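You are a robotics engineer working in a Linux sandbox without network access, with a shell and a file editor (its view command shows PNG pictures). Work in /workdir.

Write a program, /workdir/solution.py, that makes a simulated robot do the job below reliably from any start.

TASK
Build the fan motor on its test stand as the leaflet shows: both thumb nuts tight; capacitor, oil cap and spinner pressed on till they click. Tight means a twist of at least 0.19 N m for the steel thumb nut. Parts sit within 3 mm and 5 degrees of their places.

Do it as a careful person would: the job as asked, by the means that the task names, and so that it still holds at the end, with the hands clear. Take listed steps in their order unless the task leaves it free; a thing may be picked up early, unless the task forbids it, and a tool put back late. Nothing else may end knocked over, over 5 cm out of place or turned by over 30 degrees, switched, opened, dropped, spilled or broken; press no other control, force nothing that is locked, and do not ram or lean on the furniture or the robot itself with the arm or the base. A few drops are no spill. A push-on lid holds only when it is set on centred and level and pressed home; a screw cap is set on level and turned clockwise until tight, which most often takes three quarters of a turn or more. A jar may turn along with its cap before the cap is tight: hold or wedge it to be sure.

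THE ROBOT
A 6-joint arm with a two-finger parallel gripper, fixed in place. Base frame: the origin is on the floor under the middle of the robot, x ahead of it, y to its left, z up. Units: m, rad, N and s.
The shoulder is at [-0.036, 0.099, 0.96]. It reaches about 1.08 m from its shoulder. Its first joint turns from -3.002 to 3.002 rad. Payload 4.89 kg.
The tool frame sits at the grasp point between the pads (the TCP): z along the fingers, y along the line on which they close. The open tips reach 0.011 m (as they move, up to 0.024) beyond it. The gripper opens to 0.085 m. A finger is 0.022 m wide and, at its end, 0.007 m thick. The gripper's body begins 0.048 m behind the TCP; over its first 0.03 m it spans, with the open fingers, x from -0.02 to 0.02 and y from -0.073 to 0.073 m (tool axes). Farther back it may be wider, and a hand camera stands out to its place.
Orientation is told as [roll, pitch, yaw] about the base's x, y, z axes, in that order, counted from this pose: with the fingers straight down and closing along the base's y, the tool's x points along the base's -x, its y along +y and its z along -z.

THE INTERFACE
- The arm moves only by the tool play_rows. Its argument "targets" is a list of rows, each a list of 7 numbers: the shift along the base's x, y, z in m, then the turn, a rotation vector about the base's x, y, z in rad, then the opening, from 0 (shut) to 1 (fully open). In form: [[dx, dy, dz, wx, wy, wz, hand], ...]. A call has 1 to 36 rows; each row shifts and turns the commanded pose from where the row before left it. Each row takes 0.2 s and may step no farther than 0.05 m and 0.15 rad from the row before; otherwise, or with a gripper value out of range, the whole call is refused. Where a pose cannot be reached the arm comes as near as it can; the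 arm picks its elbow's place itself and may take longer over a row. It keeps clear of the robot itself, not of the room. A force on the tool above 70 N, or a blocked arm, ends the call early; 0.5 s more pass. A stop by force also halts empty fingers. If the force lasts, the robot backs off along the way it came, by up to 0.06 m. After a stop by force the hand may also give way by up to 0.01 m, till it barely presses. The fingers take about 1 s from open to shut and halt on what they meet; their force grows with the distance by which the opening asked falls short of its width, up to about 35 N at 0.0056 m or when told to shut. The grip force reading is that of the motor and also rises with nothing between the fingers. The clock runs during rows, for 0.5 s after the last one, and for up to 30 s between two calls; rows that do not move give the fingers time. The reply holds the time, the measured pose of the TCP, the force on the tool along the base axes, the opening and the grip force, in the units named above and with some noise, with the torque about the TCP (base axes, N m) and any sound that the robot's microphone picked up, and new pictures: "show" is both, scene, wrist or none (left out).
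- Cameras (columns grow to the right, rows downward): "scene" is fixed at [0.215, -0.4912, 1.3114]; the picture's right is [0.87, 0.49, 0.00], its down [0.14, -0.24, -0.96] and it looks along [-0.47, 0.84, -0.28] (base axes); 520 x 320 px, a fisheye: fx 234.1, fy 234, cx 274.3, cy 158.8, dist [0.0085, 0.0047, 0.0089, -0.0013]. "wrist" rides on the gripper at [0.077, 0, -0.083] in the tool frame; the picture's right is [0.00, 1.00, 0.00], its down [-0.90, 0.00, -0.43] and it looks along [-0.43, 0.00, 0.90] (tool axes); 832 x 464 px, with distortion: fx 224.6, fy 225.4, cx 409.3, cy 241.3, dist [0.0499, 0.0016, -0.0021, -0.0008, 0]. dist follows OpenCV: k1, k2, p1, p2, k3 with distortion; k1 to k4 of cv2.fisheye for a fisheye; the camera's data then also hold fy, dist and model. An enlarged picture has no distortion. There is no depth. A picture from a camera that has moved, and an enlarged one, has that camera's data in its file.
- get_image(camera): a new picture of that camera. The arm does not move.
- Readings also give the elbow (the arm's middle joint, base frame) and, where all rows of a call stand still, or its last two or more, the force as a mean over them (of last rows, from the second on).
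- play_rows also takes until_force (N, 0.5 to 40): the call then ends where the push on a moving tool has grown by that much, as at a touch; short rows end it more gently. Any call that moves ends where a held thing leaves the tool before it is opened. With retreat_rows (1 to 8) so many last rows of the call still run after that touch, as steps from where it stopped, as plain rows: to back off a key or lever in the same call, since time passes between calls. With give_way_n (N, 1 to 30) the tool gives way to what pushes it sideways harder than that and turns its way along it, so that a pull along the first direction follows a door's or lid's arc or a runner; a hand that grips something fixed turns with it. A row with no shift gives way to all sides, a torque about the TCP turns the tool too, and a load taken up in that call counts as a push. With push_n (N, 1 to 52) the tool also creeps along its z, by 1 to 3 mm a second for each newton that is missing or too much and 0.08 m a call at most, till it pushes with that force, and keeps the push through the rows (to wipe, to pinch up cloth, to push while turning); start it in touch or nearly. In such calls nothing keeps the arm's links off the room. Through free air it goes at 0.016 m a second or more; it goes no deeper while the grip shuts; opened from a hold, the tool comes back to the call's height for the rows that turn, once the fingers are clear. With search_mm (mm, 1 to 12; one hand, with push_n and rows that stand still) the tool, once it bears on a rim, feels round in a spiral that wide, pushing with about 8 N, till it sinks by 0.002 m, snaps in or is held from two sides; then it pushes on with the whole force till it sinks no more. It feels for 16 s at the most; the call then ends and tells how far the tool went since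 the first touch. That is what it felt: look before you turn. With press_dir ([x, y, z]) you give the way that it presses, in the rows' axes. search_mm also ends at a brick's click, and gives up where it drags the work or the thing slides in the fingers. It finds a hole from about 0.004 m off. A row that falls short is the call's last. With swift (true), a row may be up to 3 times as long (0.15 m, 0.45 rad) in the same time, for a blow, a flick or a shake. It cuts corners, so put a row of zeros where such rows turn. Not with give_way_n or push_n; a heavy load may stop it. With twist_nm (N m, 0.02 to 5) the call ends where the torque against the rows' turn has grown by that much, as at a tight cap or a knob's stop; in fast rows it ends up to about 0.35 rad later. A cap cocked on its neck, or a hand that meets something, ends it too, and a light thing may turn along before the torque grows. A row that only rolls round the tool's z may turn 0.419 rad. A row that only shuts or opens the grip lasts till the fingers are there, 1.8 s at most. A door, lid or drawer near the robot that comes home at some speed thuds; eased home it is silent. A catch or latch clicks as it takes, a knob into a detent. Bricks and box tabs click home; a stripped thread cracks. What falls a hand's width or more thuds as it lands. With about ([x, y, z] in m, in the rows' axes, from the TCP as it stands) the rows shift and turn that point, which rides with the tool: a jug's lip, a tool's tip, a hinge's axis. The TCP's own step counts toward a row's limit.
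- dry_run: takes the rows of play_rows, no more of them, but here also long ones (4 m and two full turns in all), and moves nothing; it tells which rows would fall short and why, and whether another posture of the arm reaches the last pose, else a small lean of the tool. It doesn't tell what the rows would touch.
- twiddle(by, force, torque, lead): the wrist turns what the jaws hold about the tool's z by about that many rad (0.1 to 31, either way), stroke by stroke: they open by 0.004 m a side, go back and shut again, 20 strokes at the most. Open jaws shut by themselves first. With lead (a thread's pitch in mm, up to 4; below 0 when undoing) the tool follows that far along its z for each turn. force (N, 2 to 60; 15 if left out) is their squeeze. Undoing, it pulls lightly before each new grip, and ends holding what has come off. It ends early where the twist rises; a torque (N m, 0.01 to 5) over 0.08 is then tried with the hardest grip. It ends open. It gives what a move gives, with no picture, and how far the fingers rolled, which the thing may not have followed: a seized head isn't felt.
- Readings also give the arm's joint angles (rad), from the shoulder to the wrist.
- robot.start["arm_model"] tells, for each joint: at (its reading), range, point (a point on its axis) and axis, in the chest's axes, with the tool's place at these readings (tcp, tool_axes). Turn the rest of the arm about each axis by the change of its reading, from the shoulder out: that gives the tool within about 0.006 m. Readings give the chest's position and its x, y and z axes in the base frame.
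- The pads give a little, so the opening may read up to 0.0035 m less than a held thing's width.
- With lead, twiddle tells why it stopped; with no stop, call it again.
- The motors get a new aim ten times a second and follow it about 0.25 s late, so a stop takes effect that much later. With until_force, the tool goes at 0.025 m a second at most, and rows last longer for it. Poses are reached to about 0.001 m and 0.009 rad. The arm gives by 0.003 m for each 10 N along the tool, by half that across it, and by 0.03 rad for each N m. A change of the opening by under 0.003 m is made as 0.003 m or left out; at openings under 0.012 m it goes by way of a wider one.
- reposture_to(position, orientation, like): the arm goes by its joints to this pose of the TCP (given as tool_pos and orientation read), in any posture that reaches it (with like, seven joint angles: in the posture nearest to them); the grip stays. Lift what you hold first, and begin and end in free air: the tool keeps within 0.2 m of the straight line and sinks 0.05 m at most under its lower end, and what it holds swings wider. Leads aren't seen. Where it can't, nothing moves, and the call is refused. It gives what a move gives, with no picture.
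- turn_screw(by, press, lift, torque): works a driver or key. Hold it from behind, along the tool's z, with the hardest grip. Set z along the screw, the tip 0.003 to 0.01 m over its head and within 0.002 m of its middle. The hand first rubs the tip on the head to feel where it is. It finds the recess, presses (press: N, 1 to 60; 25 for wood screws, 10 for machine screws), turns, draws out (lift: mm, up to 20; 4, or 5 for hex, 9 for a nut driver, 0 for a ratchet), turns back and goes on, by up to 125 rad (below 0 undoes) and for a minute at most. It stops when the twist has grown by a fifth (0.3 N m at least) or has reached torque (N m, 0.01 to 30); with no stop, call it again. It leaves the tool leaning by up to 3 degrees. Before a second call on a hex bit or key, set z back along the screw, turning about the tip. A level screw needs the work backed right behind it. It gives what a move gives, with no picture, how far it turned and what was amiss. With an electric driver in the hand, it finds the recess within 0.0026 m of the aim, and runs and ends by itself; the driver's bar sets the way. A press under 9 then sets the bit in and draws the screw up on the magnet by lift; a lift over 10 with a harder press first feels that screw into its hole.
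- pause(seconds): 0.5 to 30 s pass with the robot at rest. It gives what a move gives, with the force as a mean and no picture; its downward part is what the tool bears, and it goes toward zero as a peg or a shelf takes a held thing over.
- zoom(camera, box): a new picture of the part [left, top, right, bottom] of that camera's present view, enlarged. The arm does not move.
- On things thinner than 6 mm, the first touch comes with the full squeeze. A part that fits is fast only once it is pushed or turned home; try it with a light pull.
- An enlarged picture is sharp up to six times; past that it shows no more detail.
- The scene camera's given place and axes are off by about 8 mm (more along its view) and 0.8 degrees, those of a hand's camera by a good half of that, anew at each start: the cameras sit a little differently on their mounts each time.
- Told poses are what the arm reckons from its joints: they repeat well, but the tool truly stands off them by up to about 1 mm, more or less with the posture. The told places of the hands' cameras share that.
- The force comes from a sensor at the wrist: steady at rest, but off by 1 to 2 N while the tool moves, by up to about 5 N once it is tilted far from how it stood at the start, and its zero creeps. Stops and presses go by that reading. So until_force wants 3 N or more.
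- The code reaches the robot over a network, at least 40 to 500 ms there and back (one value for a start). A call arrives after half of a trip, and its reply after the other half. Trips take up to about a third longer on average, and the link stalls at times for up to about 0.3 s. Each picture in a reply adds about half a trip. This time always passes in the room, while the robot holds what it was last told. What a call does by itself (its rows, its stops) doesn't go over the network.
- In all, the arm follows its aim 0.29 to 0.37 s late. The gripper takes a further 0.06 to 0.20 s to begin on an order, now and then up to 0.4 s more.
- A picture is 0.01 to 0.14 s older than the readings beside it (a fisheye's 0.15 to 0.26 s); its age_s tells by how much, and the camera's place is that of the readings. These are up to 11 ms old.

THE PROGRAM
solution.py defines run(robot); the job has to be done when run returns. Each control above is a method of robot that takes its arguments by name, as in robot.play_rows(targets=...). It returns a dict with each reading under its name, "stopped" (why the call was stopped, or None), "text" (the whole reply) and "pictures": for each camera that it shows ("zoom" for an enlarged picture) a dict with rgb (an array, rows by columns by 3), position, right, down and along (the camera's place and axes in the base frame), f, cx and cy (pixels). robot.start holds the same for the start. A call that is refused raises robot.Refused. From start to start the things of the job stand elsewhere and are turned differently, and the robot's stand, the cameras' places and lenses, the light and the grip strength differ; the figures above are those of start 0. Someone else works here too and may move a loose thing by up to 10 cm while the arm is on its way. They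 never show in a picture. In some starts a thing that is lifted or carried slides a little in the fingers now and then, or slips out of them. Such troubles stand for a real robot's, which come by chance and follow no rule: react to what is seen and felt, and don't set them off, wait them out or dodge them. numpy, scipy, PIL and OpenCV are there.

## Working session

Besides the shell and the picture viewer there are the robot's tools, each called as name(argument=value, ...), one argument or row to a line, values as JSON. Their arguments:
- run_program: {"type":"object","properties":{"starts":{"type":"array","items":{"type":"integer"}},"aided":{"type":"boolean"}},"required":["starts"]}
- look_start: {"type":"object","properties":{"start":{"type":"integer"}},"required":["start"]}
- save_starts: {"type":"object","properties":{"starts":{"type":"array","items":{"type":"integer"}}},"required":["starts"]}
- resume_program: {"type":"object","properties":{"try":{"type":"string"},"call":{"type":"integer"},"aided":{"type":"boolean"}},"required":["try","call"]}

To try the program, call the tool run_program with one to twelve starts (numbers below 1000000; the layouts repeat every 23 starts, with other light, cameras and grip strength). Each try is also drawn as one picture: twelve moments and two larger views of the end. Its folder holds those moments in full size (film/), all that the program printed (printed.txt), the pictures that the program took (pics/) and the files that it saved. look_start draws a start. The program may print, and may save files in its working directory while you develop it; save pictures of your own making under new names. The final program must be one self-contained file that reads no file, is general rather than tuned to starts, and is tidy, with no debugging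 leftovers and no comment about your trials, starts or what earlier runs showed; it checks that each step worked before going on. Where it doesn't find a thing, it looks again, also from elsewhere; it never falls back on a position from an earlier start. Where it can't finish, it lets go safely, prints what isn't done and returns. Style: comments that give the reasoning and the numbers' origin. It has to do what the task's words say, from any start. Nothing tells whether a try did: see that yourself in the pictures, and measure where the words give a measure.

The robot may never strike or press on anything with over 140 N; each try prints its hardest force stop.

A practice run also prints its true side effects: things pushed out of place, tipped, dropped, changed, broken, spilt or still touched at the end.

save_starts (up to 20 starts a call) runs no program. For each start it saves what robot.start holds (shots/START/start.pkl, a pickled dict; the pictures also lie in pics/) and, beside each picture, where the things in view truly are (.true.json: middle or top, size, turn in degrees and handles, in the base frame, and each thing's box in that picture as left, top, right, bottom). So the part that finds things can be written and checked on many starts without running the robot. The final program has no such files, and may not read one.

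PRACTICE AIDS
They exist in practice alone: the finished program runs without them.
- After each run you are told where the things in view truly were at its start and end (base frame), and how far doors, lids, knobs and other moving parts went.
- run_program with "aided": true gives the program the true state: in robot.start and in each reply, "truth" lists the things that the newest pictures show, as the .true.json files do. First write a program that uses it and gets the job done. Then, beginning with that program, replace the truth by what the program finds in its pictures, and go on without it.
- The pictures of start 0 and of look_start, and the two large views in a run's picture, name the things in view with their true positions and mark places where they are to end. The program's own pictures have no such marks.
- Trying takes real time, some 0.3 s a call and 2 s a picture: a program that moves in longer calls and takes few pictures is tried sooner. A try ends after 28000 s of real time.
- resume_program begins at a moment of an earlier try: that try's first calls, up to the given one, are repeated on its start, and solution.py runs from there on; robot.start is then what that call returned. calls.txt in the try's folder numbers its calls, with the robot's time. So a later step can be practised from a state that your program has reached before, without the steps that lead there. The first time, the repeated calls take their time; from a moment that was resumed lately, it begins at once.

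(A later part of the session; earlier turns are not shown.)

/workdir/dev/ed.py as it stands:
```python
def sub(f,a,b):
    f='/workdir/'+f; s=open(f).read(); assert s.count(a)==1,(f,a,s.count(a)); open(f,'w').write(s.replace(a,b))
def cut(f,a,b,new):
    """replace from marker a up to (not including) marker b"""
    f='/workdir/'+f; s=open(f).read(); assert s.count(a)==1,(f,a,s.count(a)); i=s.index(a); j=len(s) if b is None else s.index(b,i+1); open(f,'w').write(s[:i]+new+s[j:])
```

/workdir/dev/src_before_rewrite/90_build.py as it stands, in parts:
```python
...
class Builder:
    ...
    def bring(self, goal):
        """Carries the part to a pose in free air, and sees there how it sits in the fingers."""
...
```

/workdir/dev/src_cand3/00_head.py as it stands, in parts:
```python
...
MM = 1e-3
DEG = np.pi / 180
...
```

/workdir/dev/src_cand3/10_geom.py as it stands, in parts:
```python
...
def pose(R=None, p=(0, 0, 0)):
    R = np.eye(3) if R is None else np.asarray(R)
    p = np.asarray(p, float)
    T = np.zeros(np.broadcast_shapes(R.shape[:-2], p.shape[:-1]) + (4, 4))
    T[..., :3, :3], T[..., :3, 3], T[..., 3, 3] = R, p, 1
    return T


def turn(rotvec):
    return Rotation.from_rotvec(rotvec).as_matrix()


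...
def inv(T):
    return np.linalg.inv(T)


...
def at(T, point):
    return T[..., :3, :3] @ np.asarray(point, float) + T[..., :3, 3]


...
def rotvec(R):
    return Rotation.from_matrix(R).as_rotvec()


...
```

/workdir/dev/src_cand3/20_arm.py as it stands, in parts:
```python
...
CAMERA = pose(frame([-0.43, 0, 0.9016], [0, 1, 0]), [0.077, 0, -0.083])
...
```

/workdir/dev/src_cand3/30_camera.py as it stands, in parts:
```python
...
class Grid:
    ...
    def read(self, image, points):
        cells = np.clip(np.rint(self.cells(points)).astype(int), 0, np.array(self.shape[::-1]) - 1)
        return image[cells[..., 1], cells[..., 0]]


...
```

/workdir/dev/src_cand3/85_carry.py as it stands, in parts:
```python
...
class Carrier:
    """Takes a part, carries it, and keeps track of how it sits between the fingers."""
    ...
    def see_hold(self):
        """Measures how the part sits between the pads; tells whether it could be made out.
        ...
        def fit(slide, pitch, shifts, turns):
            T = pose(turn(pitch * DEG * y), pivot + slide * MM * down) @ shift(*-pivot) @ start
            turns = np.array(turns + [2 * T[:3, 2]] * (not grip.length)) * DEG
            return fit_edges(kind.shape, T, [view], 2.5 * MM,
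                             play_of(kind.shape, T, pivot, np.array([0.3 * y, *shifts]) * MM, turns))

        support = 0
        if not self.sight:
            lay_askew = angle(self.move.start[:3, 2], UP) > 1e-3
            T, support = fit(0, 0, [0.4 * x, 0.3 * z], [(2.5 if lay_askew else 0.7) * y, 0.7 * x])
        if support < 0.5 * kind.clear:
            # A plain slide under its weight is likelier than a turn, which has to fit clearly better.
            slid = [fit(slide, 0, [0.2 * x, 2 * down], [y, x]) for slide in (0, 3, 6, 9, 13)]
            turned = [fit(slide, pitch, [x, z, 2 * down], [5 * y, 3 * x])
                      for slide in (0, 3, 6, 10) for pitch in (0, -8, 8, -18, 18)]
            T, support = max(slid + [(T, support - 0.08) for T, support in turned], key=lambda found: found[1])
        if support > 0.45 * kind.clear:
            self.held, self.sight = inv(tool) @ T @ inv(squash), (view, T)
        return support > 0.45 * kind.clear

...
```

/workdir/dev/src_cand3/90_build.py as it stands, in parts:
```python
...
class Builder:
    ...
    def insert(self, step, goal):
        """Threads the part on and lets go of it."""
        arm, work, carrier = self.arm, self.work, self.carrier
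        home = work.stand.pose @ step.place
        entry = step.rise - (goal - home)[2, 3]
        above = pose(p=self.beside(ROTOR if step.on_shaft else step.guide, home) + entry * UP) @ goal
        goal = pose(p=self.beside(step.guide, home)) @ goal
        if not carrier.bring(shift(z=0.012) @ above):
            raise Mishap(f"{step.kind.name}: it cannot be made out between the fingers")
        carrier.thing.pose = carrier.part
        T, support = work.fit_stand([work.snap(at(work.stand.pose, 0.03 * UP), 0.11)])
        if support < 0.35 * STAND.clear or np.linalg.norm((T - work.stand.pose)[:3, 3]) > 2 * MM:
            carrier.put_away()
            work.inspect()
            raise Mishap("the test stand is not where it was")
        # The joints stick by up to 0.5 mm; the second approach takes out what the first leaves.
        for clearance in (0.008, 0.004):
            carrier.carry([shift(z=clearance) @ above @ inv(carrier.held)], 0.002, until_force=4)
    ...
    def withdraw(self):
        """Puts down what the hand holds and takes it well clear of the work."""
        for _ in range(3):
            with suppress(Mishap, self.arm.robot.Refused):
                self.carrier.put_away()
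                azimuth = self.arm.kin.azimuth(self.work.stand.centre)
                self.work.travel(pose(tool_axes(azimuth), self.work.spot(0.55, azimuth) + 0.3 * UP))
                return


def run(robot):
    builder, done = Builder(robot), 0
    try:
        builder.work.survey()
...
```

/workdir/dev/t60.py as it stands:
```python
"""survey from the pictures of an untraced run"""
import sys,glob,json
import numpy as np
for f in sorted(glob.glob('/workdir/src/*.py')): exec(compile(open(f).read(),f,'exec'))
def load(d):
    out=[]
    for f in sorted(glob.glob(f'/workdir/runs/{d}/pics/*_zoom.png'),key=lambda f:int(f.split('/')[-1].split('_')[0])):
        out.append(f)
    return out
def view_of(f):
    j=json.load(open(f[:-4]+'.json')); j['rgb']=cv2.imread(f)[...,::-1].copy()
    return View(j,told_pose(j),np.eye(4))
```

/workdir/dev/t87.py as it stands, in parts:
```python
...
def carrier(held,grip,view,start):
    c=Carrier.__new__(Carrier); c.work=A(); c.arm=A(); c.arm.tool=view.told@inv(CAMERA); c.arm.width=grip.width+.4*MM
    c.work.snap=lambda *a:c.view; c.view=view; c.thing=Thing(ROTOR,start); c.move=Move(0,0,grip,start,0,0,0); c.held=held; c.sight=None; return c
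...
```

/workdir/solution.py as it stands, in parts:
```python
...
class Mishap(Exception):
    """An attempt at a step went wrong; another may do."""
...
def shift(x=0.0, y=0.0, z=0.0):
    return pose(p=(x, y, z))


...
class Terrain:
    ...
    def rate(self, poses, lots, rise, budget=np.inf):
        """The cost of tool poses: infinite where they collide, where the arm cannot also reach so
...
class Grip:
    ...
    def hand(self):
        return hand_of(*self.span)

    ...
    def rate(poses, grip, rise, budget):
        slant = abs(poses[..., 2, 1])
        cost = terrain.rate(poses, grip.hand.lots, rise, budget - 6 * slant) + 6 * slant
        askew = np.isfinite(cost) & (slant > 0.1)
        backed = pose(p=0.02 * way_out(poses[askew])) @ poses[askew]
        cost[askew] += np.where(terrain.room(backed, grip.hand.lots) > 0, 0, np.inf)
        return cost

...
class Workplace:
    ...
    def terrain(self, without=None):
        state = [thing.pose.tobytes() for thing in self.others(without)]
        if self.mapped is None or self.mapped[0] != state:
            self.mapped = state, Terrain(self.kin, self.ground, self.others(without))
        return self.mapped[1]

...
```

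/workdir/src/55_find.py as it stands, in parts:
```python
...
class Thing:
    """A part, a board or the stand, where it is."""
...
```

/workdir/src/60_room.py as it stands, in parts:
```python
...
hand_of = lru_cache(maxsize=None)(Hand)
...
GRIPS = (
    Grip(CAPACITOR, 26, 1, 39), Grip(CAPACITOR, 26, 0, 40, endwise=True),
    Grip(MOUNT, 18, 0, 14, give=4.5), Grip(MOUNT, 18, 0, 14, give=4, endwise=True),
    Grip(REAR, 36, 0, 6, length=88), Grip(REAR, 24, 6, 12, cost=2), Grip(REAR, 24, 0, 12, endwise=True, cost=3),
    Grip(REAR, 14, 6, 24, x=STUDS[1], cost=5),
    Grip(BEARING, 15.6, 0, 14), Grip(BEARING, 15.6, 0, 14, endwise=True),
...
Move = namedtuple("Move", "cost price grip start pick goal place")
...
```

```bash
cd /workdir && export OMP_NUM_THREADS=1 OPENBLAS_NUM_THREADS=1 && python3 - <<'EOF'
exec(open('/workdir/dev/ed.py').read())
cut('src/85_carry.py',"            # A plain slide under its weight","            T, support = max(slid",'''            # A plain slide under its weight is likelier than a turn, which has to fit clearly better.
            # Only a part whose weight hangs well outside the pads can swing far.
            hangs = np.linalg.norm(at(start, kind.core) - pivot) > 0.02
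            slid = [fit(slide, 0, [0.2 * x, 2 * down], [y, x]) for slide in (0, 3, 6, 9, 13)]
            turned = [fit(slide, pitch, [x, z, 2 * down], [5 * y, 3 * x]) for slide in (0, 3, 6, 10)
                      for pitch in (range(-66, 67, 6) if hangs else (0, -8, 8, -18, 18))]
''')
EOF
python3 dev/t87.py | cut -c1-700
cat > dev/t88.py <<'EOF'
"""replay the in-hand checks of traced runs"""
exec(open('/workdir/dev/t60.py').read())
import pickle,os
np.set_printoptions(precision=1,suppress=True,linewidth=160)
class A: pass
n=big=0
for d in sys.argv[1:]:
    d=os.path.basename(d); H=pickle.load(open(f'/workdir/runs/{d}/holds.pkl','rb')); s,log=pickle.load(open(f'/workdir/runs/{d}/log.pkl','rb'))
    st=pickle.load(open(f'/workdir/runs/{d}/state0.pkl','rb'))['work']; off,skew=np.mean(st['biases'],0)
    zs=[i+1 for i,e in enumerate(log) if e[0]=='zoom']; fs=dict(zip(zs,load(d))); c=None
    for h in H:
        grip=GRIPS[h['grip']]; v=view_of(fs[h['call']]); told=pose(turn(-skew)@v.told[:3,:3],v.told[:3,3]-off)
        wd=[e[2]['width'] for e in log[:h['call']] if 'width' in e[2]][-1]; gap=round(wd/MM)
        v.told,v.pose,v.screens=told,told@st['mount_error'],[(hand_of(gap,gap).fingers,told@inv(CAMERA))]
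        if h['first']:
            c=Carrier.__new__(Carrier); c.work=A(); c.arm=A(); c.work.snap=lambda *a:c.view; c.thing=Thing(grip.kind,h['start']); c.move=Move(0,0,grip,h['start'],0,0,0); c.sight=None
        c.view=v; c.arm.tool=told@inv(CAMERA); c.arm.width=wd; c.held=h['pre'].copy(); ok=c.see_hold(); n+=1
        a=lambda P,Q:np.linalg.norm(rotvec(P[:3,:3]@Q[:3,:3].T))/DEG
        if a(c.held,h['pre'])>4 or a(h['post'],h['pre'])>4 or a(c.held,h['post'])>2 or ok!=h['ok']:
            print(d,h['call'],grip.kind.name,'first' if h['first'] else '','old %.1f %s new %.1f %s'%(a(h['post'],h['pre']),h['ok'],a(c.held,h['pre']),ok),fs[h['call']].split('/')[-1],flush=True)
print(n)
EOF
(python3 dev/t88.py runs/040_* > /tmp/a.txt 2>&1 & python3 dev/t88.py runs/029_* > /tmp/b.txt 2>&1; wait); cat /tmp/a.txt /tmp/b.txt
```

```text
stand 0.5692677893804883 [-0.22 -0.48  0.  ] tilt 0.0
lay 0.35 [116.55  70.61  19.5 ] tilt 92.0
 held [-45.1    0.88  59.47] [ 0.73  0.02 -0.68]
lay 0.58 [ -0.74 -30.18  82.31] tilt 92.6
 held [64.17  0.21 82.82] [-0.64  0.   -0.77]
True still None moved [ 0.75 -0.03  0.31] [-0.38 -0.26 -0.01] 0.0s
    50:0
True still 0.2407581720385212 moved [-3.71  0.05  2.28] [ 0.47 38.18  0.03] 1.0s
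    15:0 16:0 15:0 18:0 20:0 23:-64 22:-62 21:-54 15:-48 17:-39 18:-36 19:-30 19:-22 22:-19 22:-13 21:-7 24:2 24:6 17:10 40:19 39:24 53:35 55:38 47:40 47:44 46:43 44:43 39:47 23:-66 22:-57 14:-52 15:-43 16:-40 13:-34 20:-28 21:-26 22:-20 20:-13 24:-7 26:3 22:6 18:9 21:17 39:24 52:35 56:38 50:40 52:44 46:45 46:43 40:67 22:-66 22:-58 17:-53 16:-49 14:-43 14:-39 17:-29 22:-26 17:-16 17:-13 23:-8 19:2 20:6 22:11 28:16 35:25 47:34 56:37 49:41 52:45 52:46 46:57 43:60 22:-63 14:-54 13:-52 15:-51 15:-43 16:-33 16:-30 19:-26 12:-18 22:-11 21:-3 20:2 15:5 19:13 28:17 31:25 32:27 53:37 55:39 52:46 52:46 43:56 45:61
True still None moved [ 0.07 -0.32  0.11] [ 0.45 -0.22 -0.28] 0.0s
    56:0
True still 0.10189053238287707 moved [-3.73  0.89  5.35] [ -0.68 -14.84   0.97] 1.1s
    29:-1 32:0 27:0 23:0 24:0 24:-68 22:-60 20:-55 25:-45 25:-40 27:-37 32:-31 28:-22 53:-14 52:-14 53:-14 48:-13 28:2 27:9 27:17 24:21 24:23 21:30 24:36 17:54 19:52 17:59 16:64 19:-69 21:-61 20:-53 21:-50 27:-37 31:-32 27:-26 43:-17 53:-14 53:-13 31:-2 32:0 30:7 29:12 28:15 23:27 22:32 23:33 23:36 22:44 20:56 19:61 13:68 18:-65 17:-59 18:-54 20:-52 19:-46 26:-36 43:-18 43:-17 53:-14 28:-8 27:-7 26:0 29:5 27:13 27:20 28:25 27:33 27:35 25:37 27:42 22:59 17:57 20:65 14:-68 16:-61 15:-55 19:-50 24:-40 30:-34 39:-20 53:-15 24:-20 25:-9 25:-8 26:-4 23:6 22:12 25:16 26:24 22:30 26:33 30:37 22:45 20:52 22:63 18:66
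408
029_start29 88 rotor  old 4.8 True new 4.8 True 105_zoom.png
029_start64 303 stator  old 3.9 True new 4.1 True 346_zoom.png
264
```

View /tmp/m.png

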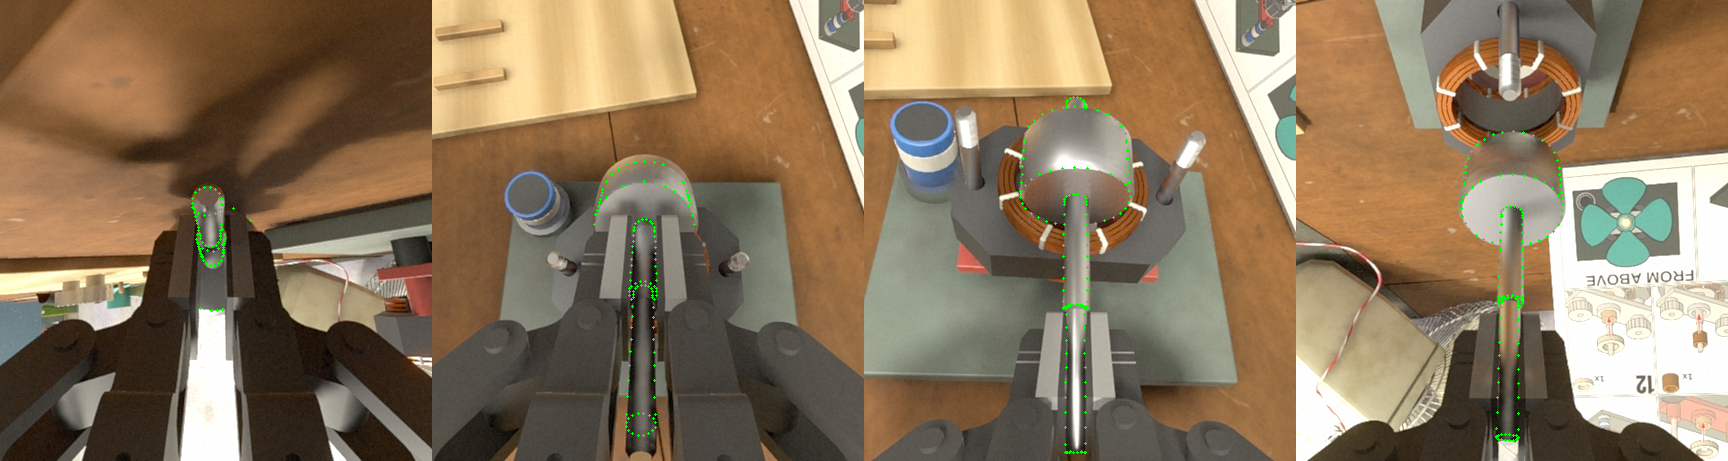

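```bash
cd /workdir && export OMP_NUM_THREADS=1 OPENBLAS_NUM_THREADS=1 && python3 - <<'EOF'
exec(open('/workdir/dev/ed.py').read())
cut('src/85_carry.py',"            # A plain slide under its weight","            T, support = max(slid",'''            # A plain slide under its weight is likelier than a turn, which has to fit clearly better.
            # A part whose weight hangs well outside the pads can swing far, about any point of them.
            hangs = np.linalg.norm(at(start, kind.core) - pivot) > 0.02
            slid = [fit(slide, 0, [0.2 * x, 2 * down], [y, x]) for slide in (0, 3, 6, 9, 13)]
            turned = [fit(slide, pitch, np.array([x, z, 2 * down]) * max(abs(pitch) / 18, 1), [5 * y, 3 * x])
                      for slide in (0, 3, 6, 10) for pitch in (range(-66, 67, 6) if hangs else (0, -8, 8, -18, 18))]
''')
EOF
python3 dev/t87.py | cut -c1-700
```

```text
stand 0.5692677893804883 [-0.22 -0.48  0.  ] tilt 0.0
lay 0.35 [116.55  70.61  19.5 ] tilt 92.0
 held [-45.1    0.88  59.47] [ 0.73  0.02 -0.68]
lay 0.58 [ -0.74 -30.18  82.31] tilt 92.6
 held [64.17  0.21 82.82] [-0.64  0.   -0.77]
True still None moved [ 0.75 -0.03  0.31] [-0.38 -0.26 -0.01] 0.0s
    50:0
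True still 0.2407581720385212 moved [ 1.17  0.14 -8.28] [ 0.45 43.94 -0.3 ] 1.0s
    15:0 16:0 15:0 18:0 20:0 22:-65 22:-59 19:-53 16:-45 18:-41 17:-35 17:-27 18:-24 22:-19 22:-13 21:-7 24:2 24:6 17:10 40:19 40:24 53:35 55:38 51:40 50:44 44:42 44:44 38:45 22:-65 23:-56 13:-52 16:-44 18:-41 17:-38 22:-27 21:-26 22:-20 20:-13 24:-7 26:3 22:6 18:9 21:17 39:24 46:34 56:38 54:46 54:42 50:44 47:43 40:65 22:-62 19:-58 18:-50 16:-45 16:-41 15:-37 19:-29 22:-25 17:-16 17:-13 23:-8 19:2 20:6 22:11 28:16 38:25 46:34 57:38 51:39 53:43 62:43 60:43 45:62 22:-63 13:-55 16:-52 15:-46 15:-42 18:-32 18:-29 19:-25 12:-18 22:-11 21:-3 20:2 15:5 19:13 28:17 30:25 30:27 56:37 55:38 54:46 53:43 44:58 44:62
True still None moved [ 0.07 -0.32  0.11] [ 0.45 -0.22 -0.28] 0.0s
    56:0
True still 0.10189053238287707 moved [-3.73  0.89  5.35] [ -0.68 -14.84   0.97] 1.1s
    29:-1 32:0 27:0 23:0 24:0 22:-68 23:-61 22:-57 25:-45 24:-40 27:-37 32:-31 29:-22 53:-14 52:-14 53:-14 48:-13 28:2 27:9 27:17 28:21 24:25 22:31 23:37 19:54 17:50 19:57 16:63 20:-69 20:-61 21:-55 20:-50 27:-37 31:-32 28:-26 44:-17 53:-14 53:-13 31:-2 32:0 30:7 29:12 28:15 25:28 26:32 24:33 24:37 21:45 20:57 21:61 15:68 19:-65 16:-60 17:-52 20:-51 20:-47 26:-36 44:-18 43:-17 53:-14 28:-8 27:-7 26:0 29:5 27:13 27:20 28:25 29:33 28:33 25:36 23:45 24:62 19:59 19:64 13:-67 17:-62 15:-55 20:-50 21:-40 29:-34 43:-18 51:-15 24:-20 25:-9 25:-8 26:-4 23:6 22:12 25:16 26:24 23:30 28:31 29:39 21:47 23:52 23:64 18:67
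```

View /tmp/m.png

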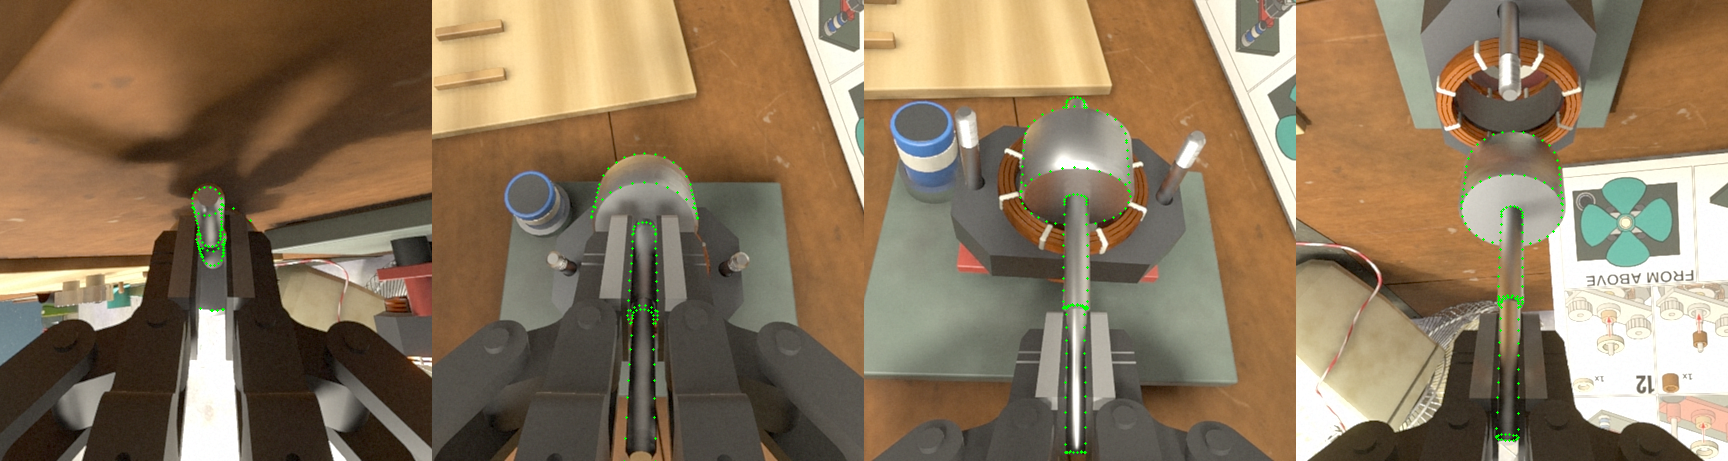

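```bash
cd /workdir && export OMP_NUM_THREADS=1 OPENBLAS_NUM_THREADS=1 && python3 - <<'EOF'
exec(open('/workdir/dev/ed.py').read())
sub('src/90_build.py','''        if not carrier.bring(shift(z=0.012) @ above):
            raise Mishap(f"{step.kind.name}: it cannot be made out between the fingers")
''','''        for _ in range(3):
            held = carrier.held
            if not carrier.bring(shift(z=0.012) @ above):
                raise Mishap(f"{step.kind.name}: it cannot be made out between the fingers")
            if np.linalg.norm(rotvec((inv(held) @ carrier.held)[:3, :3])) < 6 * DEG:
                break
            # It has swung in the fingers. The hand turns to make up for that, and looks again.
            tools = np.array([goal, above]) @ inv(carrier.held)
            if np.isinf(work.terrain(carrier.thing).rate(tools, carrier.move.grip.hand.lots, 0.012)).any():
                raise Mishap(f"{step.kind.name}: it has swung too far in the fingers")
''')
EOF
./build.sh dev/wrap.py; awk 'length>120' src/*.py; (python3 dev/t88.py runs/040_* > /tmp/a.txt 2>&1 & python3 dev/t88.py runs/029_* > /tmp/b.txt 2>&1; wait); cat /tmp/a.txt /tmp/b.txt
```

```text
408
029_start29 88 rotor  old 4.8 True new 4.8 True 105_zoom.png
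029_start64 303 stator  old 3.9 True new 4.1 True 346_zoom.png
264
```

```bash
cd /workdir && python3 - <<'EOF'
import cv2,glob,numpy as np
o=[]
for d in glob.glob('shots/2???'):
    f=glob.glob(d+'/pics/*wrist.png')[0]; im=cv2.imread(f)[...,::-1]
    n=int(d.split('/')[1]); o.append(((im[...,1]>250).mean(),(im[...,0]>250).mean(),im.mean(),n,n%23))
o.sort(reverse=True)
for x in o[:10]+o[-1:]: print('%.3f %.3f %.0f %d L%d'%x)
o.sort(key=lambda x:x[2]); print(o[:5])
for n in (1046,1037):
    im=cv2.imread(f'runs/045_start{n}/pics/000_wrist.png')[...,::-1]; print(n,(im[...,1]>250).mean(),(im[...,0]>250).mean(),im.mean())
EOF
```

```text
0.079 0.095 110 2075 L5
0.069 0.078 134 2017 L16
0.069 0.075 115 2114 L21
0.061 0.081 106 2104 L11
0.059 0.069 109 2071 L1
0.058 0.070 107 2035 L11
0.052 0.078 112 2027 L3
0.049 0.060 111 2038 L14
0.047 0.060 102 2029 L5
0.047 0.061 116 2023 L22
0.000 0.000 72 2111 L18
[(np.float64(0.0), np.float64(0.0), np.float64(72.21960308908046), 2111, 18), (np.float64(0.0), np.float64(0.0), np.float64(74.576045811229), 2055, 8), (np.float64(0.0), np.float64(0.0), np.float64(74.79688622485632), 2008, 7), (np.float64(0.0), np.float64(0.0), np.float64(74.84597338500221), 2089, 19), (np.float64(0.0), np.float64(0.0), np.float64(74.8993190829465), 2065, 18)]
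1046 0.025463154840848806 0.030794098143236075 99.78200120192308
1037 0.06498414704907161 0.08102360328249338 111.58552908791998
```

run_program(
  starts=[1046,2017,2114,2104,2035,2111],
  aided=true,
)

```text
start 1046: the program ran to its end; ended at 2325 s after 1156 calls; force stops 0; side effects: none; picture: runs/046_start1046/film.png
truly, at the start (base frame, m): motor test stand middle [0.685, 0.627, 0.812], turned -145.0 degrees; rubber mount middle [0.315, 0.728, 0.776], turned -156.0 degrees; rubber mount middle [0.368, 0.689, 0.776], turned 20.0 degrees; red rear bracket middle [0.494, 0.578, 0.776], turned -136.0 degrees; felt ring middle [0.378, 0.788, 0.778], turned -45.0 degrees; felt ring middle [0.421, 0.746, 0.778], turned -45.0 degrees; wound stator middle [0.567, 0.744, 0.785], turned 55.0 degrees; cage rotor middle [0.816, 0.645, 0.777], turned 23.0 degrees; yellow spacer middle [0.8, 0.464, 0.774], turned -160.0 degrees; silver front bracket middle [0.453, 0.827, 0.782], turned -45.0 degrees; teal fan blade middle [0.987, 0.376, 0.783], turned -81.0 degrees; steel thumb nut middle [0.751, 0.413, 0.778], turned -71.0 degrees; steel thumb nut middle [0.796, 0.38, 0.778], turned -8.0 degrees; black oil cap middle [0.72, 0.324, 0.777], turned -23.0 degrees; cream spinner middle [0.823, 0.217, 0.779], turned -29.0 degrees; blue run capacitor middle [0.535, 0.819, 0.782], turned 5.0 degrees
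truly, at the end (base frame, m): motor test stand middle [0.685, 0.627, 0.812], turned -145.0 degrees; rubber mount middle [0.655, 0.606, 0.781], turned 60.0 degrees; red rear bracket middle [0.685, 0.627, 0.8], turned -145.0 degrees; wound stator middle [0.685, 0.627, 0.821], turned 35.0 degrees; cage rotor middle [0.684, 0.627, 0.85], turned -42.0 degrees; silver front bracket middle [0.684, 0.627, 0.843], turned -146.0 degrees; teal fan blade middle [0.684, 0.627, 0.885], turned -55.0 degrees; steel thumb nut middle [0.714, 0.647, 0.86], turned -92.0 degrees; steel thumb nut middle [0.655, 0.606, 0.86], turned -10.0 degrees; black oil cap middle [0.684, 0.627, 0.859], turned 4.0 degrees; cream spinner middle [0.684, 0.627, 0.911], turned 7.0 degrees; blue run capacitor middle [0.609, 0.623, 0.794], turned 156.0 degrees
capacitor fitted
rubber mount fitted
rubber mount fitted
red bracket fitted
bearing fitted
felt ring fitted
stator fitted
rotor fitted
spacer fitted
silver bracket fitted
the thumb nut bears a twist of 0.22 N m
the thumb nut bears a twist of 0.23 N m
thumb nut fitted
the thumb nut bears a twist of 0.22 N m
the thumb nut bears a twist of 0.23 N m
thumb nut fitted
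bearing fitted
felt ring fitted
oil cap fitted
fan blade fitted
spinner fitted

start 2017: the program ran to its end; ended at 2623 s after 1405 calls; force stops 0; side effects: none; picture: runs/046_start2017/film.png
truly, at the start (base frame, m): motor test stand middle [0.532, 0.729, 0.812], turned 47.0 degrees; rubber mount middle [0.469, 0.866, 0.768], turned 135.0 degrees; rubber mount middle [0.237, 0.793, 0.776], turned -96.0 degrees; red rear bracket middle [0.343, 0.753, 0.788], turned -45.0 degrees; sleeve bearing middle [0.201, 0.778, 0.776], turned 26.0 degrees; felt ring middle [0.237, 0.859, 0.778], turned -45.0 degrees; sleeve bearing middle [0.258, 0.891, 0.776], turned 125.0 degrees; felt ring middle [0.279, 0.817, 0.778], turned -45.0 degrees; wound stator middle [0.394, 0.824, 0.785], turned 29.0 degrees; cage rotor middle [0.753, 0.712, 0.777], turned 136.0 degrees; yellow spacer middle [0.621, 0.572, 0.774], turned 122.0 degrees; silver front bracket middle [0.311, 0.898, 0.782], turned -45.0 degrees; teal fan blade middle [0.775, 0.53, 0.783], turned -135.0 degrees; steel thumb nut middle [0.488, 0.508, 0.769], turned 78.0 degrees; steel thumb nut middle [0.726, 0.378, 0.778], turned -65.0 degrees; black oil cap middle [0.616, 0.405, 0.777], turned 145.0 degrees
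truly, at the end (base frame, m): motor test stand middle [0.532, 0.729, 0.812], turned 47.0 degrees; rubber mount middle [0.508, 0.703, 0.781], turned -15.0 degrees; red rear bracket middle [0.533, 0.729, 0.8], turned -133.0 degrees; wound stator middle [0.532, 0.729, 0.821], turned 47.0 degrees; cage rotor middle [0.533, 0.729, 0.85], turned 146.0 degrees; silver front bracket middle [0.532, 0.729, 0.843], turned -133.0 degrees; teal fan blade middle [0.532, 0.729, 0.885], turned -133.0 degrees; steel thumb nut middle [0.557, 0.755, 0.86], turned -70.0 degrees; black oil cap middle [0.532, 0.729, 0.859], turned 169.0 degrees; cream spinner middle [0.533, 0.729, 0.911], turned 136.0 degrees; blue run capacitor middle [0.605, 0.748, 0.794], turned 115.0 degrees; rotor board middle [0.698, 0.478, 0.775], turned -41.0 degrees
capacitor fitted
rubber mount: it has swung too far in the fingers; trying again
rubber mount fitted
rubber mount: it cannot be made out between the fingers; trying again
rubber mount fitted
red bracket fitted
bearing fitted
felt ring fitted
stator fitted
rotor fitted
spacer: it slipped out of the fingers; trying again
spacer fitted
silver bracket fitted
thumb nut: it slipped out of the fingers; trying again
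thumb nut: it slipped out of the fingers; trying again
the thumb nut bears a twist of 0.21 N m
the thumb nut bears a twist of 0.25 N m
the thumb nut bears a twist of 0.35 N m
thumb nut fitted
the thumb nut bears a twist of 0.24 N m
the thumb nut bears a twist of 0.28 N m
thumb nut fitted
bearing fitted
felt ring fitted
oil cap fitted
fan blade fitted
spinner fitted

start 2114: the program ran to its end; ended at 1934 s after 956 calls; force stops 0; side effects: none; picture: runs/046_start2114/film.png
truly, at the start (base frame, m): motor test stand middle [0.551, 0.609, 0.812], turned -115.0 degrees; rubber mount middle [0.221, 0.787, 0.776], turned -48.0 degrees; rubber mount middle [0.313, 0.738, 0.776], turned -120.0 degrees; red rear bracket middle [0.401, 0.683, 0.784], turned 129.0 degrees; sleeve bearing middle [0.377, 0.777, 0.776], turned 27.0 degrees; felt ring middle [0.269, 0.83, 0.778], turned -48.0 degrees; sleeve bearing middle [0.349, 0.816, 0.776], turned -92.0 degrees; felt ring middle [0.31, 0.786, 0.778], turned -48.0 degrees; wound stator middle [0.479, 0.763, 0.785], turned 67.0 degrees; cage rotor middle [0.612, 0.619, 0.778], turned 45.0 degrees; yellow spacer middle [0.744, 0.588, 0.774], turned -176.0 degrees; silver front bracket middle [0.369, 0.865, 0.782], turned -48.0 degrees; teal fan blade middle [0.867, 0.404, 0.783], turned -20.0 degrees; steel thumb nut middle [0.609, 0.484, 0.778], turned -105.0 degrees; steel thumb nut middle [0.721, 0.498, 0.778], turned 42.0 degrees; black oil cap middle [0.669, 0.281, 0.775], turned -147.0 degrees
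truly, at the end (base frame, m): motor test stand middle [0.551, 0.609, 0.812], turned -115.0 degrees; rubber mount middle [0.535, 0.576, 0.781], turned 133.0 degrees; red rear bracket middle [0.551, 0.609, 0.8], turned 65.0 degrees; wound stator middle [0.551, 0.609, 0.821], turned 65.0 degrees; cage rotor middle [0.551, 0.609, 0.85], turned 73.0 degrees; silver front bracket middle [0.551, 0.608, 0.843], turned -115.0 degrees; teal fan blade middle [0.551, 0.609, 0.885], turned -25.0 degrees; steel thumb nut middle [0.566, 0.641, 0.86], turned -117.0 degrees; black oil cap middle [0.551, 0.608, 0.859], turned -158.0 degrees; cream spinner middle [0.551, 0.609, 0.911], turned 57.0 degrees; blue run capacitor middle [0.488, 0.568, 0.794], turned -91.0 degrees; rotor board middle [0.722, 0.431, 0.775], turned -45.0 degrees
capacitor fitted
rubber mount fitted
rubber mount fitted
red bracket fitted
bearing fitted
felt ring fitted
stator fitted
rotor fitted
spacer fitted
silver bracket fitted
the thumb nut bears a twist of 0.30 N m
the thumb nut bears a twist of 0.31 N m
thumb nut fitted
the thumb nut bears a twist of 0.38 N m
the thumb nut bears a twist of 0.47 N m
thumb nut fitted
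bearing fitted
felt ring fitted
oil cap fitted
fan blade fitted
spinner fitted

start 2104: the program ran to its end; ended at 2160 s after 1150 calls; force stops 0; side effects: none; picture: runs/046_start2104/film.png
truly, at the start (base frame, m): motor test stand middle [0.685, 0.627, 0.812], turned -145.0 degrees; rubber mount middle [0.315, 0.728, 0.776], turned -156.0 degrees; rubber mount middle [0.368, 0.689, 0.776], turned 20.0 degrees; red rear bracket middle [0.494, 0.578, 0.776], turned -136.0 degrees; sleeve bearing middle [0.426, 0.667, 0.776], turned 7.0 degrees; felt ring middle [0.378, 0.788, 0.778], turned -45.0 degrees; sleeve bearing middle [0.429, 0.616, 0.776], turned -66.0 degrees; felt ring middle [0.421, 0.746, 0.778], turned -45.0 degrees; wound stator middle [0.567, 0.744, 0.785], turned 55.0 degrees; cage rotor middle [0.816, 0.645, 0.777], turned 23.0 degrees; yellow spacer middle [0.8, 0.464, 0.774], turned -160.0 degrees; silver front bracket middle [0.453, 0.827, 0.782], turned -45.0 degrees; teal fan blade middle [0.987, 0.376, 0.783], turned -81.0 degrees; steel thumb nut middle [0.751, 0.413, 0.778], turned -71.0 degrees; steel thumb nut middle [0.796, 0.38, 0.778], turned -8.0 degrees; black oil cap middle [0.72, 0.324, 0.777], turned -23.0 degrees
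truly, at the end (base frame, m): motor test stand middle [0.685, 0.627, 0.812], turned -145.0 degrees; rubber mount middle [0.656, 0.606, 0.781], turned 57.0 degrees; red rear bracket middle [0.685, 0.627, 0.8], turned -145.0 degrees; wound stator middle [0.684, 0.627, 0.821], turned 35.0 degrees; cage rotor middle [0.685, 0.626, 0.85], turned -31.0 degrees; silver front bracket middle [0.684, 0.626, 0.843], turned -145.0 degrees; teal fan blade middle [0.685, 0.626, 0.885], turned -55.0 degrees; steel thumb nut middle [0.714, 0.647, 0.86], turned -15.0 degrees; black oil cap middle [0.684, 0.626, 0.859], turned -7.0 degrees; cream spinner middle [0.685, 0.626, 0.911], turned -123.0 degrees; blue run capacitor middle [0.609, 0.623, 0.794], turned 145.0 degrees
capacitor fitted
rubber mount fitted
rubber mount fitted
red bracket fitted
bearing fitted
felt ring fitted
stator fitted
rotor fitted
spacer fitted
silver bracket fitted
the thumb nut bears a twist of 0.23 N m
the thumb nut bears a twist of 0.28 N m
thumb nut fitted
the thumb nut bears a twist of 0.28 N m
the thumb nut bears a twist of 0.24 N m
thumb nut fitted
bearing fitted
felt ring fitted
oil cap fitted
fan blade fitted
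spinner fitted

start 2035: the program ran to its end; ended at 2461 s after 1310 calls; force stops 0; side effects: none; picture: runs/046_start2035/film.png
truly, at the start (base frame, m): motor test stand middle [0.685, 0.627, 0.812], turned -145.0 degrees; rubber mount middle [0.315, 0.728, 0.776], turned -156.0 degrees; rubber mount middle [0.368, 0.689, 0.776], turned 20.0 degrees; red rear bracket middle [0.494, 0.578, 0.776], turned -136.0 degrees; sleeve bearing middle [0.426, 0.667, 0.776], turned 7.0 degrees; felt ring middle [0.378, 0.788, 0.778], turned -45.0 degrees; sleeve bearing middle [0.429, 0.616, 0.776], turned -66.0 degrees; felt ring middle [0.421, 0.746, 0.778], turned -45.0 degrees; wound stator middle [0.567, 0.744, 0.785], turned 55.0 degrees; cage rotor middle [0.816, 0.645, 0.777], turned 23.0 degrees; yellow spacer middle [0.8, 0.464, 0.774], turned -160.0 degrees; silver front bracket middle [0.453, 0.827, 0.782], turned -45.0 degrees; teal fan blade middle [0.987, 0.376, 0.783], turned -81.0 degrees; steel thumb nut middle [0.751, 0.413, 0.778], turned -71.0 degrees; steel thumb nut middle [0.796, 0.38, 0.778], turned -8.0 degrees; black oil cap middle [0.72, 0.324, 0.777], turned -23.0 degrees
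truly, at the end (base frame, m): motor test stand middle [0.685, 0.627, 0.812], turned -145.0 degrees; rubber mount middle [0.655, 0.607, 0.781], turned 102.0 degrees; red rear bracket middle [0.685, 0.627, 0.8], turned -145.0 degrees; wound stator middle [0.685, 0.627, 0.821], turned 35.0 degrees; cage rotor middle [0.685, 0.627, 0.85], turned -45.0 degrees; silver front bracket middle [0.684, 0.627, 0.843], turned -145.0 degrees; teal fan blade middle [0.685, 0.627, 0.885], turned -53.0 degrees; steel thumb nut middle [0.714, 0.647, 0.86], turned -90.0 degrees; black oil cap middle [0.684, 0.627, 0.859], turned -10.0 degrees; cream spinner middle [0.685, 0.627, 0.911], turned -7.0 degrees; blue run capacitor middle [0.609, 0.623, 0.794], turned -127.0 degrees
capacitor: it slipped out of the fingers; trying again
capacitor fitted
rubber mount fitted
rubber mount: it cannot be made out between the fingers; trying again
rubber mount fitted
red bracket fitted
bearing fitted
felt ring fitted
stator fitted
rotor fitted
the spacer is not where it was; trying again
spacer fitted
silver bracket fitted
the thumb nut bears a twist of 0.26 N m
the thumb nut bears a twist of 0.28 N m
thumb nut fitted
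the thumb nut bears a twist of 0.25 N m
the thumb nut bears a twist of 0.23 N m
thumb nut fitted
bearing fitted
felt ring fitted
oil cap fitted
fan blade fitted
spinner fitted

start 2111: the program ran to its end; ended at 2111 s after 1001 calls; force stops 1, the hardest at 70 N; side effects: none; picture: runs/046_start2111/film.png
truly, at the start (base frame, m): motor test stand middle [0.527, 0.653, 0.812], turned -75.0 degrees; rubber mount middle [0.162, 0.756, 0.776], turned -152.0 degrees; rubber mount middle [0.198, 0.735, 0.776], turned -45.0 degrees; red rear bracket middle [0.308, 0.718, 0.788], turned -45.0 degrees; sleeve bearing middle [0.335, 0.636, 0.767], turned -165.0 degrees; felt ring middle [0.202, 0.824, 0.778], turned -45.0 degrees; sleeve bearing middle [0.297, 0.61, 0.767], turned 164.0 degrees; felt ring middle [0.244, 0.781, 0.778], turned -45.0 degrees; wound stator middle [0.42, 0.841, 0.784], turned 125.0 degrees; cage rotor middle [0.64, 0.548, 0.832], turned -45.0 degrees; yellow spacer middle [0.614, 0.491, 0.774], turned 62.0 degrees; silver front bracket middle [0.276, 0.863, 0.782], turned -45.0 degrees; teal fan blade middle [0.749, 0.363, 0.783], turned -146.0 degrees; steel thumb nut middle [0.542, 0.44, 0.778], turned -114.0 degrees; steel thumb nut middle [0.809, 0.476, 0.77], turned 111.0 degrees; black oil cap middle [0.58, 0.302, 0.775], turned -159.0 degrees
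truly, at the end (base frame, m): motor test stand middle [0.527, 0.654, 0.812], turned -75.0 degrees; rubber mount middle [0.518, 0.688, 0.781], turned 105.0 degrees; red rear bracket middle [0.527, 0.654, 0.8], turned -75.0 degrees; wound stator middle [0.526, 0.654, 0.821], turned 105.0 degrees; cage rotor middle [0.527, 0.654, 0.85], turned -18.0 degrees; silver front bracket middle [0.526, 0.654, 0.843], turned -74.0 degrees; teal fan blade middle [0.527, 0.654, 0.885], turned -75.0 degrees; steel thumb nut middle [0.517, 0.688, 0.86], turned -86.0 degrees; steel thumb nut middle [0.536, 0.619, 0.86], turned 157.0 degrees; black oil cap middle [0.526, 0.654, 0.859], turned -104.0 degrees; cream spinner middle [0.527, 0.654, 0.911], turned 87.0 degrees; blue run capacitor middle [0.505, 0.581, 0.794], turned -117.0 degrees; rotor board middle [0.651, 0.431, 0.775], turned -45.0 degrees
capacitor: it slipped out of the fingers; trying again
capacitor fitted
rubber mount fitted
rubber mount fitted
red bracket fitted
bearing fitted
felt ring fitted
stator: it slipped out of the fingers; trying again
stator fitted
rotor fitted
spacer fitted
silver bracket fitted
the thumb nut bears a twist of 0.21 N m
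the thumb nut bears a twist of 0.21 N m
thumb nut fitted
the thumb nut bears a twist of 0.23 N m
the thumb nut bears a twist of 0.22 N m
thumb nut fitted
bearing fitted
felt ring fitted
oil cap fitted
fan blade fitted
spinner fitted
```

```bash
cd /workdir; ./tr.sh 046_start1046 7 7; echo; grep -n "above\|70 N\|blocked" runs/046_start2111/trace.txt | head; ./tr.sh 046_start2111 6 6; echo; ./tr.sh 046_start2017 1 2; echo; ./tr.sh 046_start2035 2 2
```

```text
STEP 7 rotor at call 331
 #337 confirm rotor True s0.50 [816.68 585.24 780.18] tilt93.5 yaw-177.5 |[-0.3 -0.1 0.5] tilt 94 (est 94)
 #344 hold still- s0.46/0.46 moved [-0.19 -0.44 0.44] [-0.09 -0.79 0.08] |[0.8 0.1 1.1] tilt 94 (est 94)
 #345 take c11.7 w37.2/38.4 ff26 phi121 pick26 place30 goal [117.49 71.56 18.42] tilt90.0 yaw153.2 last look s0.41
 #351 t728 u3.5 [117.63 70.83 18.96] F [-0.6 1.2 -1.9] Tz0.06 w38.4 T13
 #353 set_down [627.99 502.09 779.28] tilt90.1 yaw-154.4
 #360 confirm rotor True s0.37 [628.35 501.92 781.59] tilt93.7 yaw-135.8 |[-0.5 -0.3 -0.7] tilt 94 (est 94)
 #367 hold still- s0.43/0.43 moved [0.58 0.14 0.17] [0.15 0.17 -0.04] |[0.8 -0.5 -0.1] tilt 94 (est 93)
 #368 take c5.5 w7.6/8.2 ff26 phi48 pick46 place48 goal [0. 0. 29.5] tilt0.0 yaw90.0 last look s0.48
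 #377 t786 u3.5 [0.56 -0.4 30.54] F [0.3 -0.7 1.2] Tz-0.05 w8.2 T20
 #387 fit_rotor tip [0.32 -0.02 149.64] s0.46 |[-0.2 -0.4 0.] tilt 0 (est 0)
 #387 seat rotor 0.1 s0.46 [0.12 -0.73 29.64] tilt0.4 yaw145.3 |[-0.2 -0.4 0.] tilt 0 (est 0)
 #387 fit DONE rotor t805 mem303 cpu11

295:    #910 t1942 until=30 [-1.66  0.09 88.91] F [-1.4 -1.9  0.5] Tz0.01 w33.1 stopped in row 8: the force on the tool passed its limit at 70 N (the 
STEP 6 stator at call 323
 #329 confirm stator True s0.60 [417.4 836.85 768.3] tilt17.6 yaw125.3 |[-0.8 0.7 0.5] tilt 18 (est 18)
 #336 hold still- s0.64/0.64 moved [-0.18 0.2 -0.18] [-0.12 -0.32 0.04] |[-0.7 0.9 0.2] tilt 18 (est 18)
 #337 take c5.7 w58.0/58.0 ff38 phi40 pick40 place40 goal [-0. 0. 45.] tilt0.0 yaw180.0 last look s0.56
 #338 t696 [-207.06 -56.8 125.31] F [0.7 -0.1 0.5] Tz-0.01 w15.8 stopped in row 5: the held thing left the tool; the commanded pose is 
 #340 insert raised Mishap('stator: it slipped out of the fingers')
 #347 confirm stator False s0.60 [417.49 836.49 885.35] tilt17.8 yaw125.1 |[4. -28.9 -115.6] tilt 0 (est 18)
 #366 confirm stator True s0.62 [425.95 810.07 768.81] tilt0.0 yaw121.5 |[-1. 0.9 0.2] tilt 0 (est 0)
 #366 seek stator
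 #373 hold still- s0.57/0.57 moved [0.22 0.1 0.06] [-0.14 0.14 0.01] |[-1. 1. 0.2] tilt 0 (est 0)
 #374 take c0.4 w58.0/58.0 ff38 phi0 pick0 place0 goal [-0. 0. 45.] tilt0.0 yaw180.0 last look s0.61
 #383 t782 u3.5 [-0.44 -0.04 84.08] F [0.1 -0.4 -5.1] Tz0.01 w58.0 T4
 #384 t784 push_=3.5 [-0.23 -0.41 82.98] F [0.7 -1.2 -4.6] Tz-0.02 w58.0 
 #385 t786 push_=3.5 [0.51 -0.57 80.88] F [0.8 0.3 -4.7] Tz-0.04 w58.0 
 #387 t797 u3.5 [0.84 -0.33 44.48] F [-0.3 -0.3 -4.7] Tz0.01 w58.0 T11
 #397 seat stator -0.4 s0.58 [0.28 -0.65 44.59] tilt0.1 yaw-180.0 |[-0.7 0.7 0.4] tilt 0 (est 0)
 #397 fit DONE stator t812 mem301 cpu12

STEP 1 rubber mount at call 125
 #131 confirm rubber mount True s0.95 [236.96 793.68 768.62] tilt0.0 yaw4.1 |[0.1 -0.7 0.4] tilt 0 (est 0)
 #138 hold still- s0.22/0.45 moved [4.82 0.33 2.26] [-1.27 28.49 -0.38] |[-21.7 21.3 4.5] tilt 0 (est 28)
 #139 take c7.3 w18.0/14.1 ff0 phi53 pick25 place25 goal [-36. 0. 13.5] tilt0.0 yaw0.0 last look s0.90
 #143 hold still0.01 s0.40/0.58 moved [2.37 0.1 0.15] [-0.65 9.57 -0.01] |[-36.8 163. -112.9] tilt 90 (est 10)
 #143 insert raised Mishap('rubber mount: it has swung too far in the fingers')
 #147 see_hold False still0.08 s0.24/0.31 moved [0. 0. 0.] [0. 0. 0.] |[-343.2 630.3 -16.9] tilt 90 (est 25)
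 #151 set_down [808.8 234.21 762.4] tilt25.0 yaw15.3
 #158 confirm rubber mount False s0.95 [808.8 234.21 762.4] tilt25.0 yaw15.3 |[-342.6 631. -0.8] tilt 90 (est 25)
 #176 confirm rubber mount False s0.53 [839.94 471.78 801.93] tilt97.9 yaw74.0 |[-365.2 390.3 -32.9] tilt 90 (est 98)
 #182 confirm rubber mount False s0.00 [700.8 114.64 764.92] tilt0.0 yaw0.0 |[-231.8 751.4 -3.9] tilt 90 (est 0)
 #188 confirm rubber mount False s0.00 [870.8 320.64 884.92] tilt0.0 yaw0.0 |[-401.8 545.4 -123.9] tilt 90 (est 0)
 #247 confirm rubber mount True s0.92 [213.36 812.26 768.75] tilt0.0 yaw-1.8 |[0.7 -0.3 0.3] tilt 0 (est 0)
 #247 seek rubber mount cpu11
 #254 hold still- s0.70/0.70 moved [-0.17 0.06 0.04] [0.01 0.07 0.11] |[0.5 -0.2 0.2] tilt 0 (est 0)
 #255 take c7.7 w18.0/16.5 ff7 phi25 pick25 place25 goal [-36. 0. 13.5] tilt0.0 yaw60.0 last look s0.89
 #265 t452 u3.5 [-35.85 -0.02 13.9] F [0.9 0. 1.] Tz0.04 w17.6 T27
 #275 seat rubber mount -0.0 s0.85 [-35.57 -0.23 13.5] tilt0.7 yaw60.0 |[0.2 -0.4 0.5] tilt 0 (est 1)
 #275 fit DONE rubber mount t467 mem302 cpu24
STEP 2 rubber mount at call 275
 #281 confirm rubber mount True s0.76 [463.25 861.84 768.22] tilt90.0 yaw-45.6 |[0.8 -0.7 -0.2] tilt 90 (est 90)
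 #288 see_hold False still- s0.05/0.15 moved [0. 0. 0.] [0. 0. 0.] |[-0.5 -0.9 0.8] tilt 89 (est 90)
 #290 take raised Mishap('rubber mount: it cannot be made out between the fingers')
 #297 confirm rubber mount True s0.71 [472.87 871.92 768.28] tilt90.3 yaw-51.6 |[0.1 -0. -0.2] tilt 90 (est 90)
 #305 hold still- s0.76/0.76 moved [0.01 0.05 0.1] [-0.1 0.05 -0.02] |[0.1 -0.5 -0.1] tilt 90 (est 90)
 #306 take c12.6 w18.0/16.1 ff7 phi105 pick15 place15 goal [-160.44 -546.4 8.96] tilt90.0 yaw-41.0 last look s0.84
 #314 set_down [818.95 237.38 768.41] tilt89.9 yaw-41.4
 #321 confirm rubber mount True s0.83 [818.81 237.6 767.99] tilt90.3 yaw-86.0 |[-0.1 -0.5 0.1] tilt 90 (est 90)
 #328 hold still- s0.68/0.68 moved [0. 0.03 -0.02] [0.01 0.95 -0.01] |[-0.4 -0.6 0.] tilt 90 (est 90)
 #329 take c7.7 w18.0/16.1 ff6 phi74 pick15 place50 goal [-167.41 -545.85 3.77] tilt25.0 yaw-106.6 last look s0.82
 #336 set_down [814.05 232.84 762.48] tilt25.1 yaw-59.8
 #342 confirm rubber mount True s0.94 [814.52 232.05 759.87] tilt0.0 yaw6.1 |[0.5 -0.1 0.1] tilt 0 (est 0)
 #349 hold still- s0.70/0.70 moved [-0.39 0.06 -0.13] [0.04 -0.08 0.08] |[0.7 0.1 -0.] tilt 0 (est 0)
 #350 take c7.4 w18.0/16.7 ff9 phi25 pick25 place25 goal [36. 0. 13.5] tilt0.0 yaw15.0 last look s0.89
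 #370 seat rubber mount 0.3 s0.89 [36.48 -0.04 13.85] tilt1.0 yaw15.0 |[0. 0.1 0.2] tilt 0 (est 1)
 #370 fit DONE rubber mount t651 mem302 cpu17

STEP 2 rubber mount at call 166
 #172 confirm rubber mount True s0.91 [367.48 688.95 768.92] tilt0.0 yaw-2.2 |[0.5 0. 0.1] tilt 0 (est 0)
 #179 hold still- s0.77/0.77 moved [-0.31 0.12 -0.12] [-0.03 0.11 0.17] |[-0.7 -0.9 -0.2] tilt 1 (est 0)
 #180 take c7.1 w18.0/16.3 ff11 phi40 pick40 place40 goal [36. 0. 13.5] tilt0.0 yaw-135.0 last look s0.92
 #181 t369 [224.66 -231.94 115.6] F [-0.8 -0.2 -1.4] Tz-0.05 w14.1 heard: thud stopped in row 5: the held thing left the tool; the commanded pose is 
 #184 see_hold False still0.31 s0.23/0.30 moved [0. 0. 0.] [0. 0. 0.] |[59.5 42.2 -103.4] tilt 0 (est 0)
 #184 insert raised Mishap('rubber mount: it cannot be made out between the fingers')
 #187 see_hold False still0.09 s0.04/0.18 moved [0. 0. 0.] [0. 0. 0.] |[99.9 191.8 -3.6] tilt 0 (est 25)
 #191 set_down [611.67 454.93 761.69] tilt24.9 yaw30.4
 #198 confirm rubber mount False s0.91 [611.67 454.93 761.69] tilt24.9 yaw30.4 |[99.8 191.6 12.9] tilt 0 (est 25)
 #216 confirm rubber mount False s0.00 [790.98 734.69 761.22] tilt0.0 yaw0.0 |[-76.9 -86.7 12.8] tilt 0 (est 0)
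 #222 confirm rubber mount False s0.00 [652.98 554.69 877.22] tilt0.0 yaw0.0 |[61.1 93.3 -103.2] tilt 0 (est 0)
 #278 confirm rubber mount True s0.87 [367.05 688.6 769.12] tilt0.0 yaw14.0 |[-0. -0.6 -0.1] tilt 0 (est 0)
 #278 seek rubber mount cpu10
 #285 hold still- s0.77/0.77 moved [-0.1 0. 0.05] [0.12 -0.07 0.02] |[-0.1 0.4 -0.1] tilt 0 (est 0)
 #286 take c7.3 w18.0/15.7 ff7 phi32 pick32 place32 goal [36. 0. 13.5] tilt0.0 yaw-135.0 last look s0.88
 #296 t568 u3.5 [36.01 -0.3 13.73] F [-0.3 -0.5 1.4] Tz0.00 w16.6 T26
 #306 seat rubber mount 0.3 s0.88 [36.28 -0.41 13.82] tilt0.9 yaw-135.0 |[0.2 0.4 -0.2] tilt 0 (est 1)
 #306 fit DONE rubber mount t584 mem299 cpu18
```

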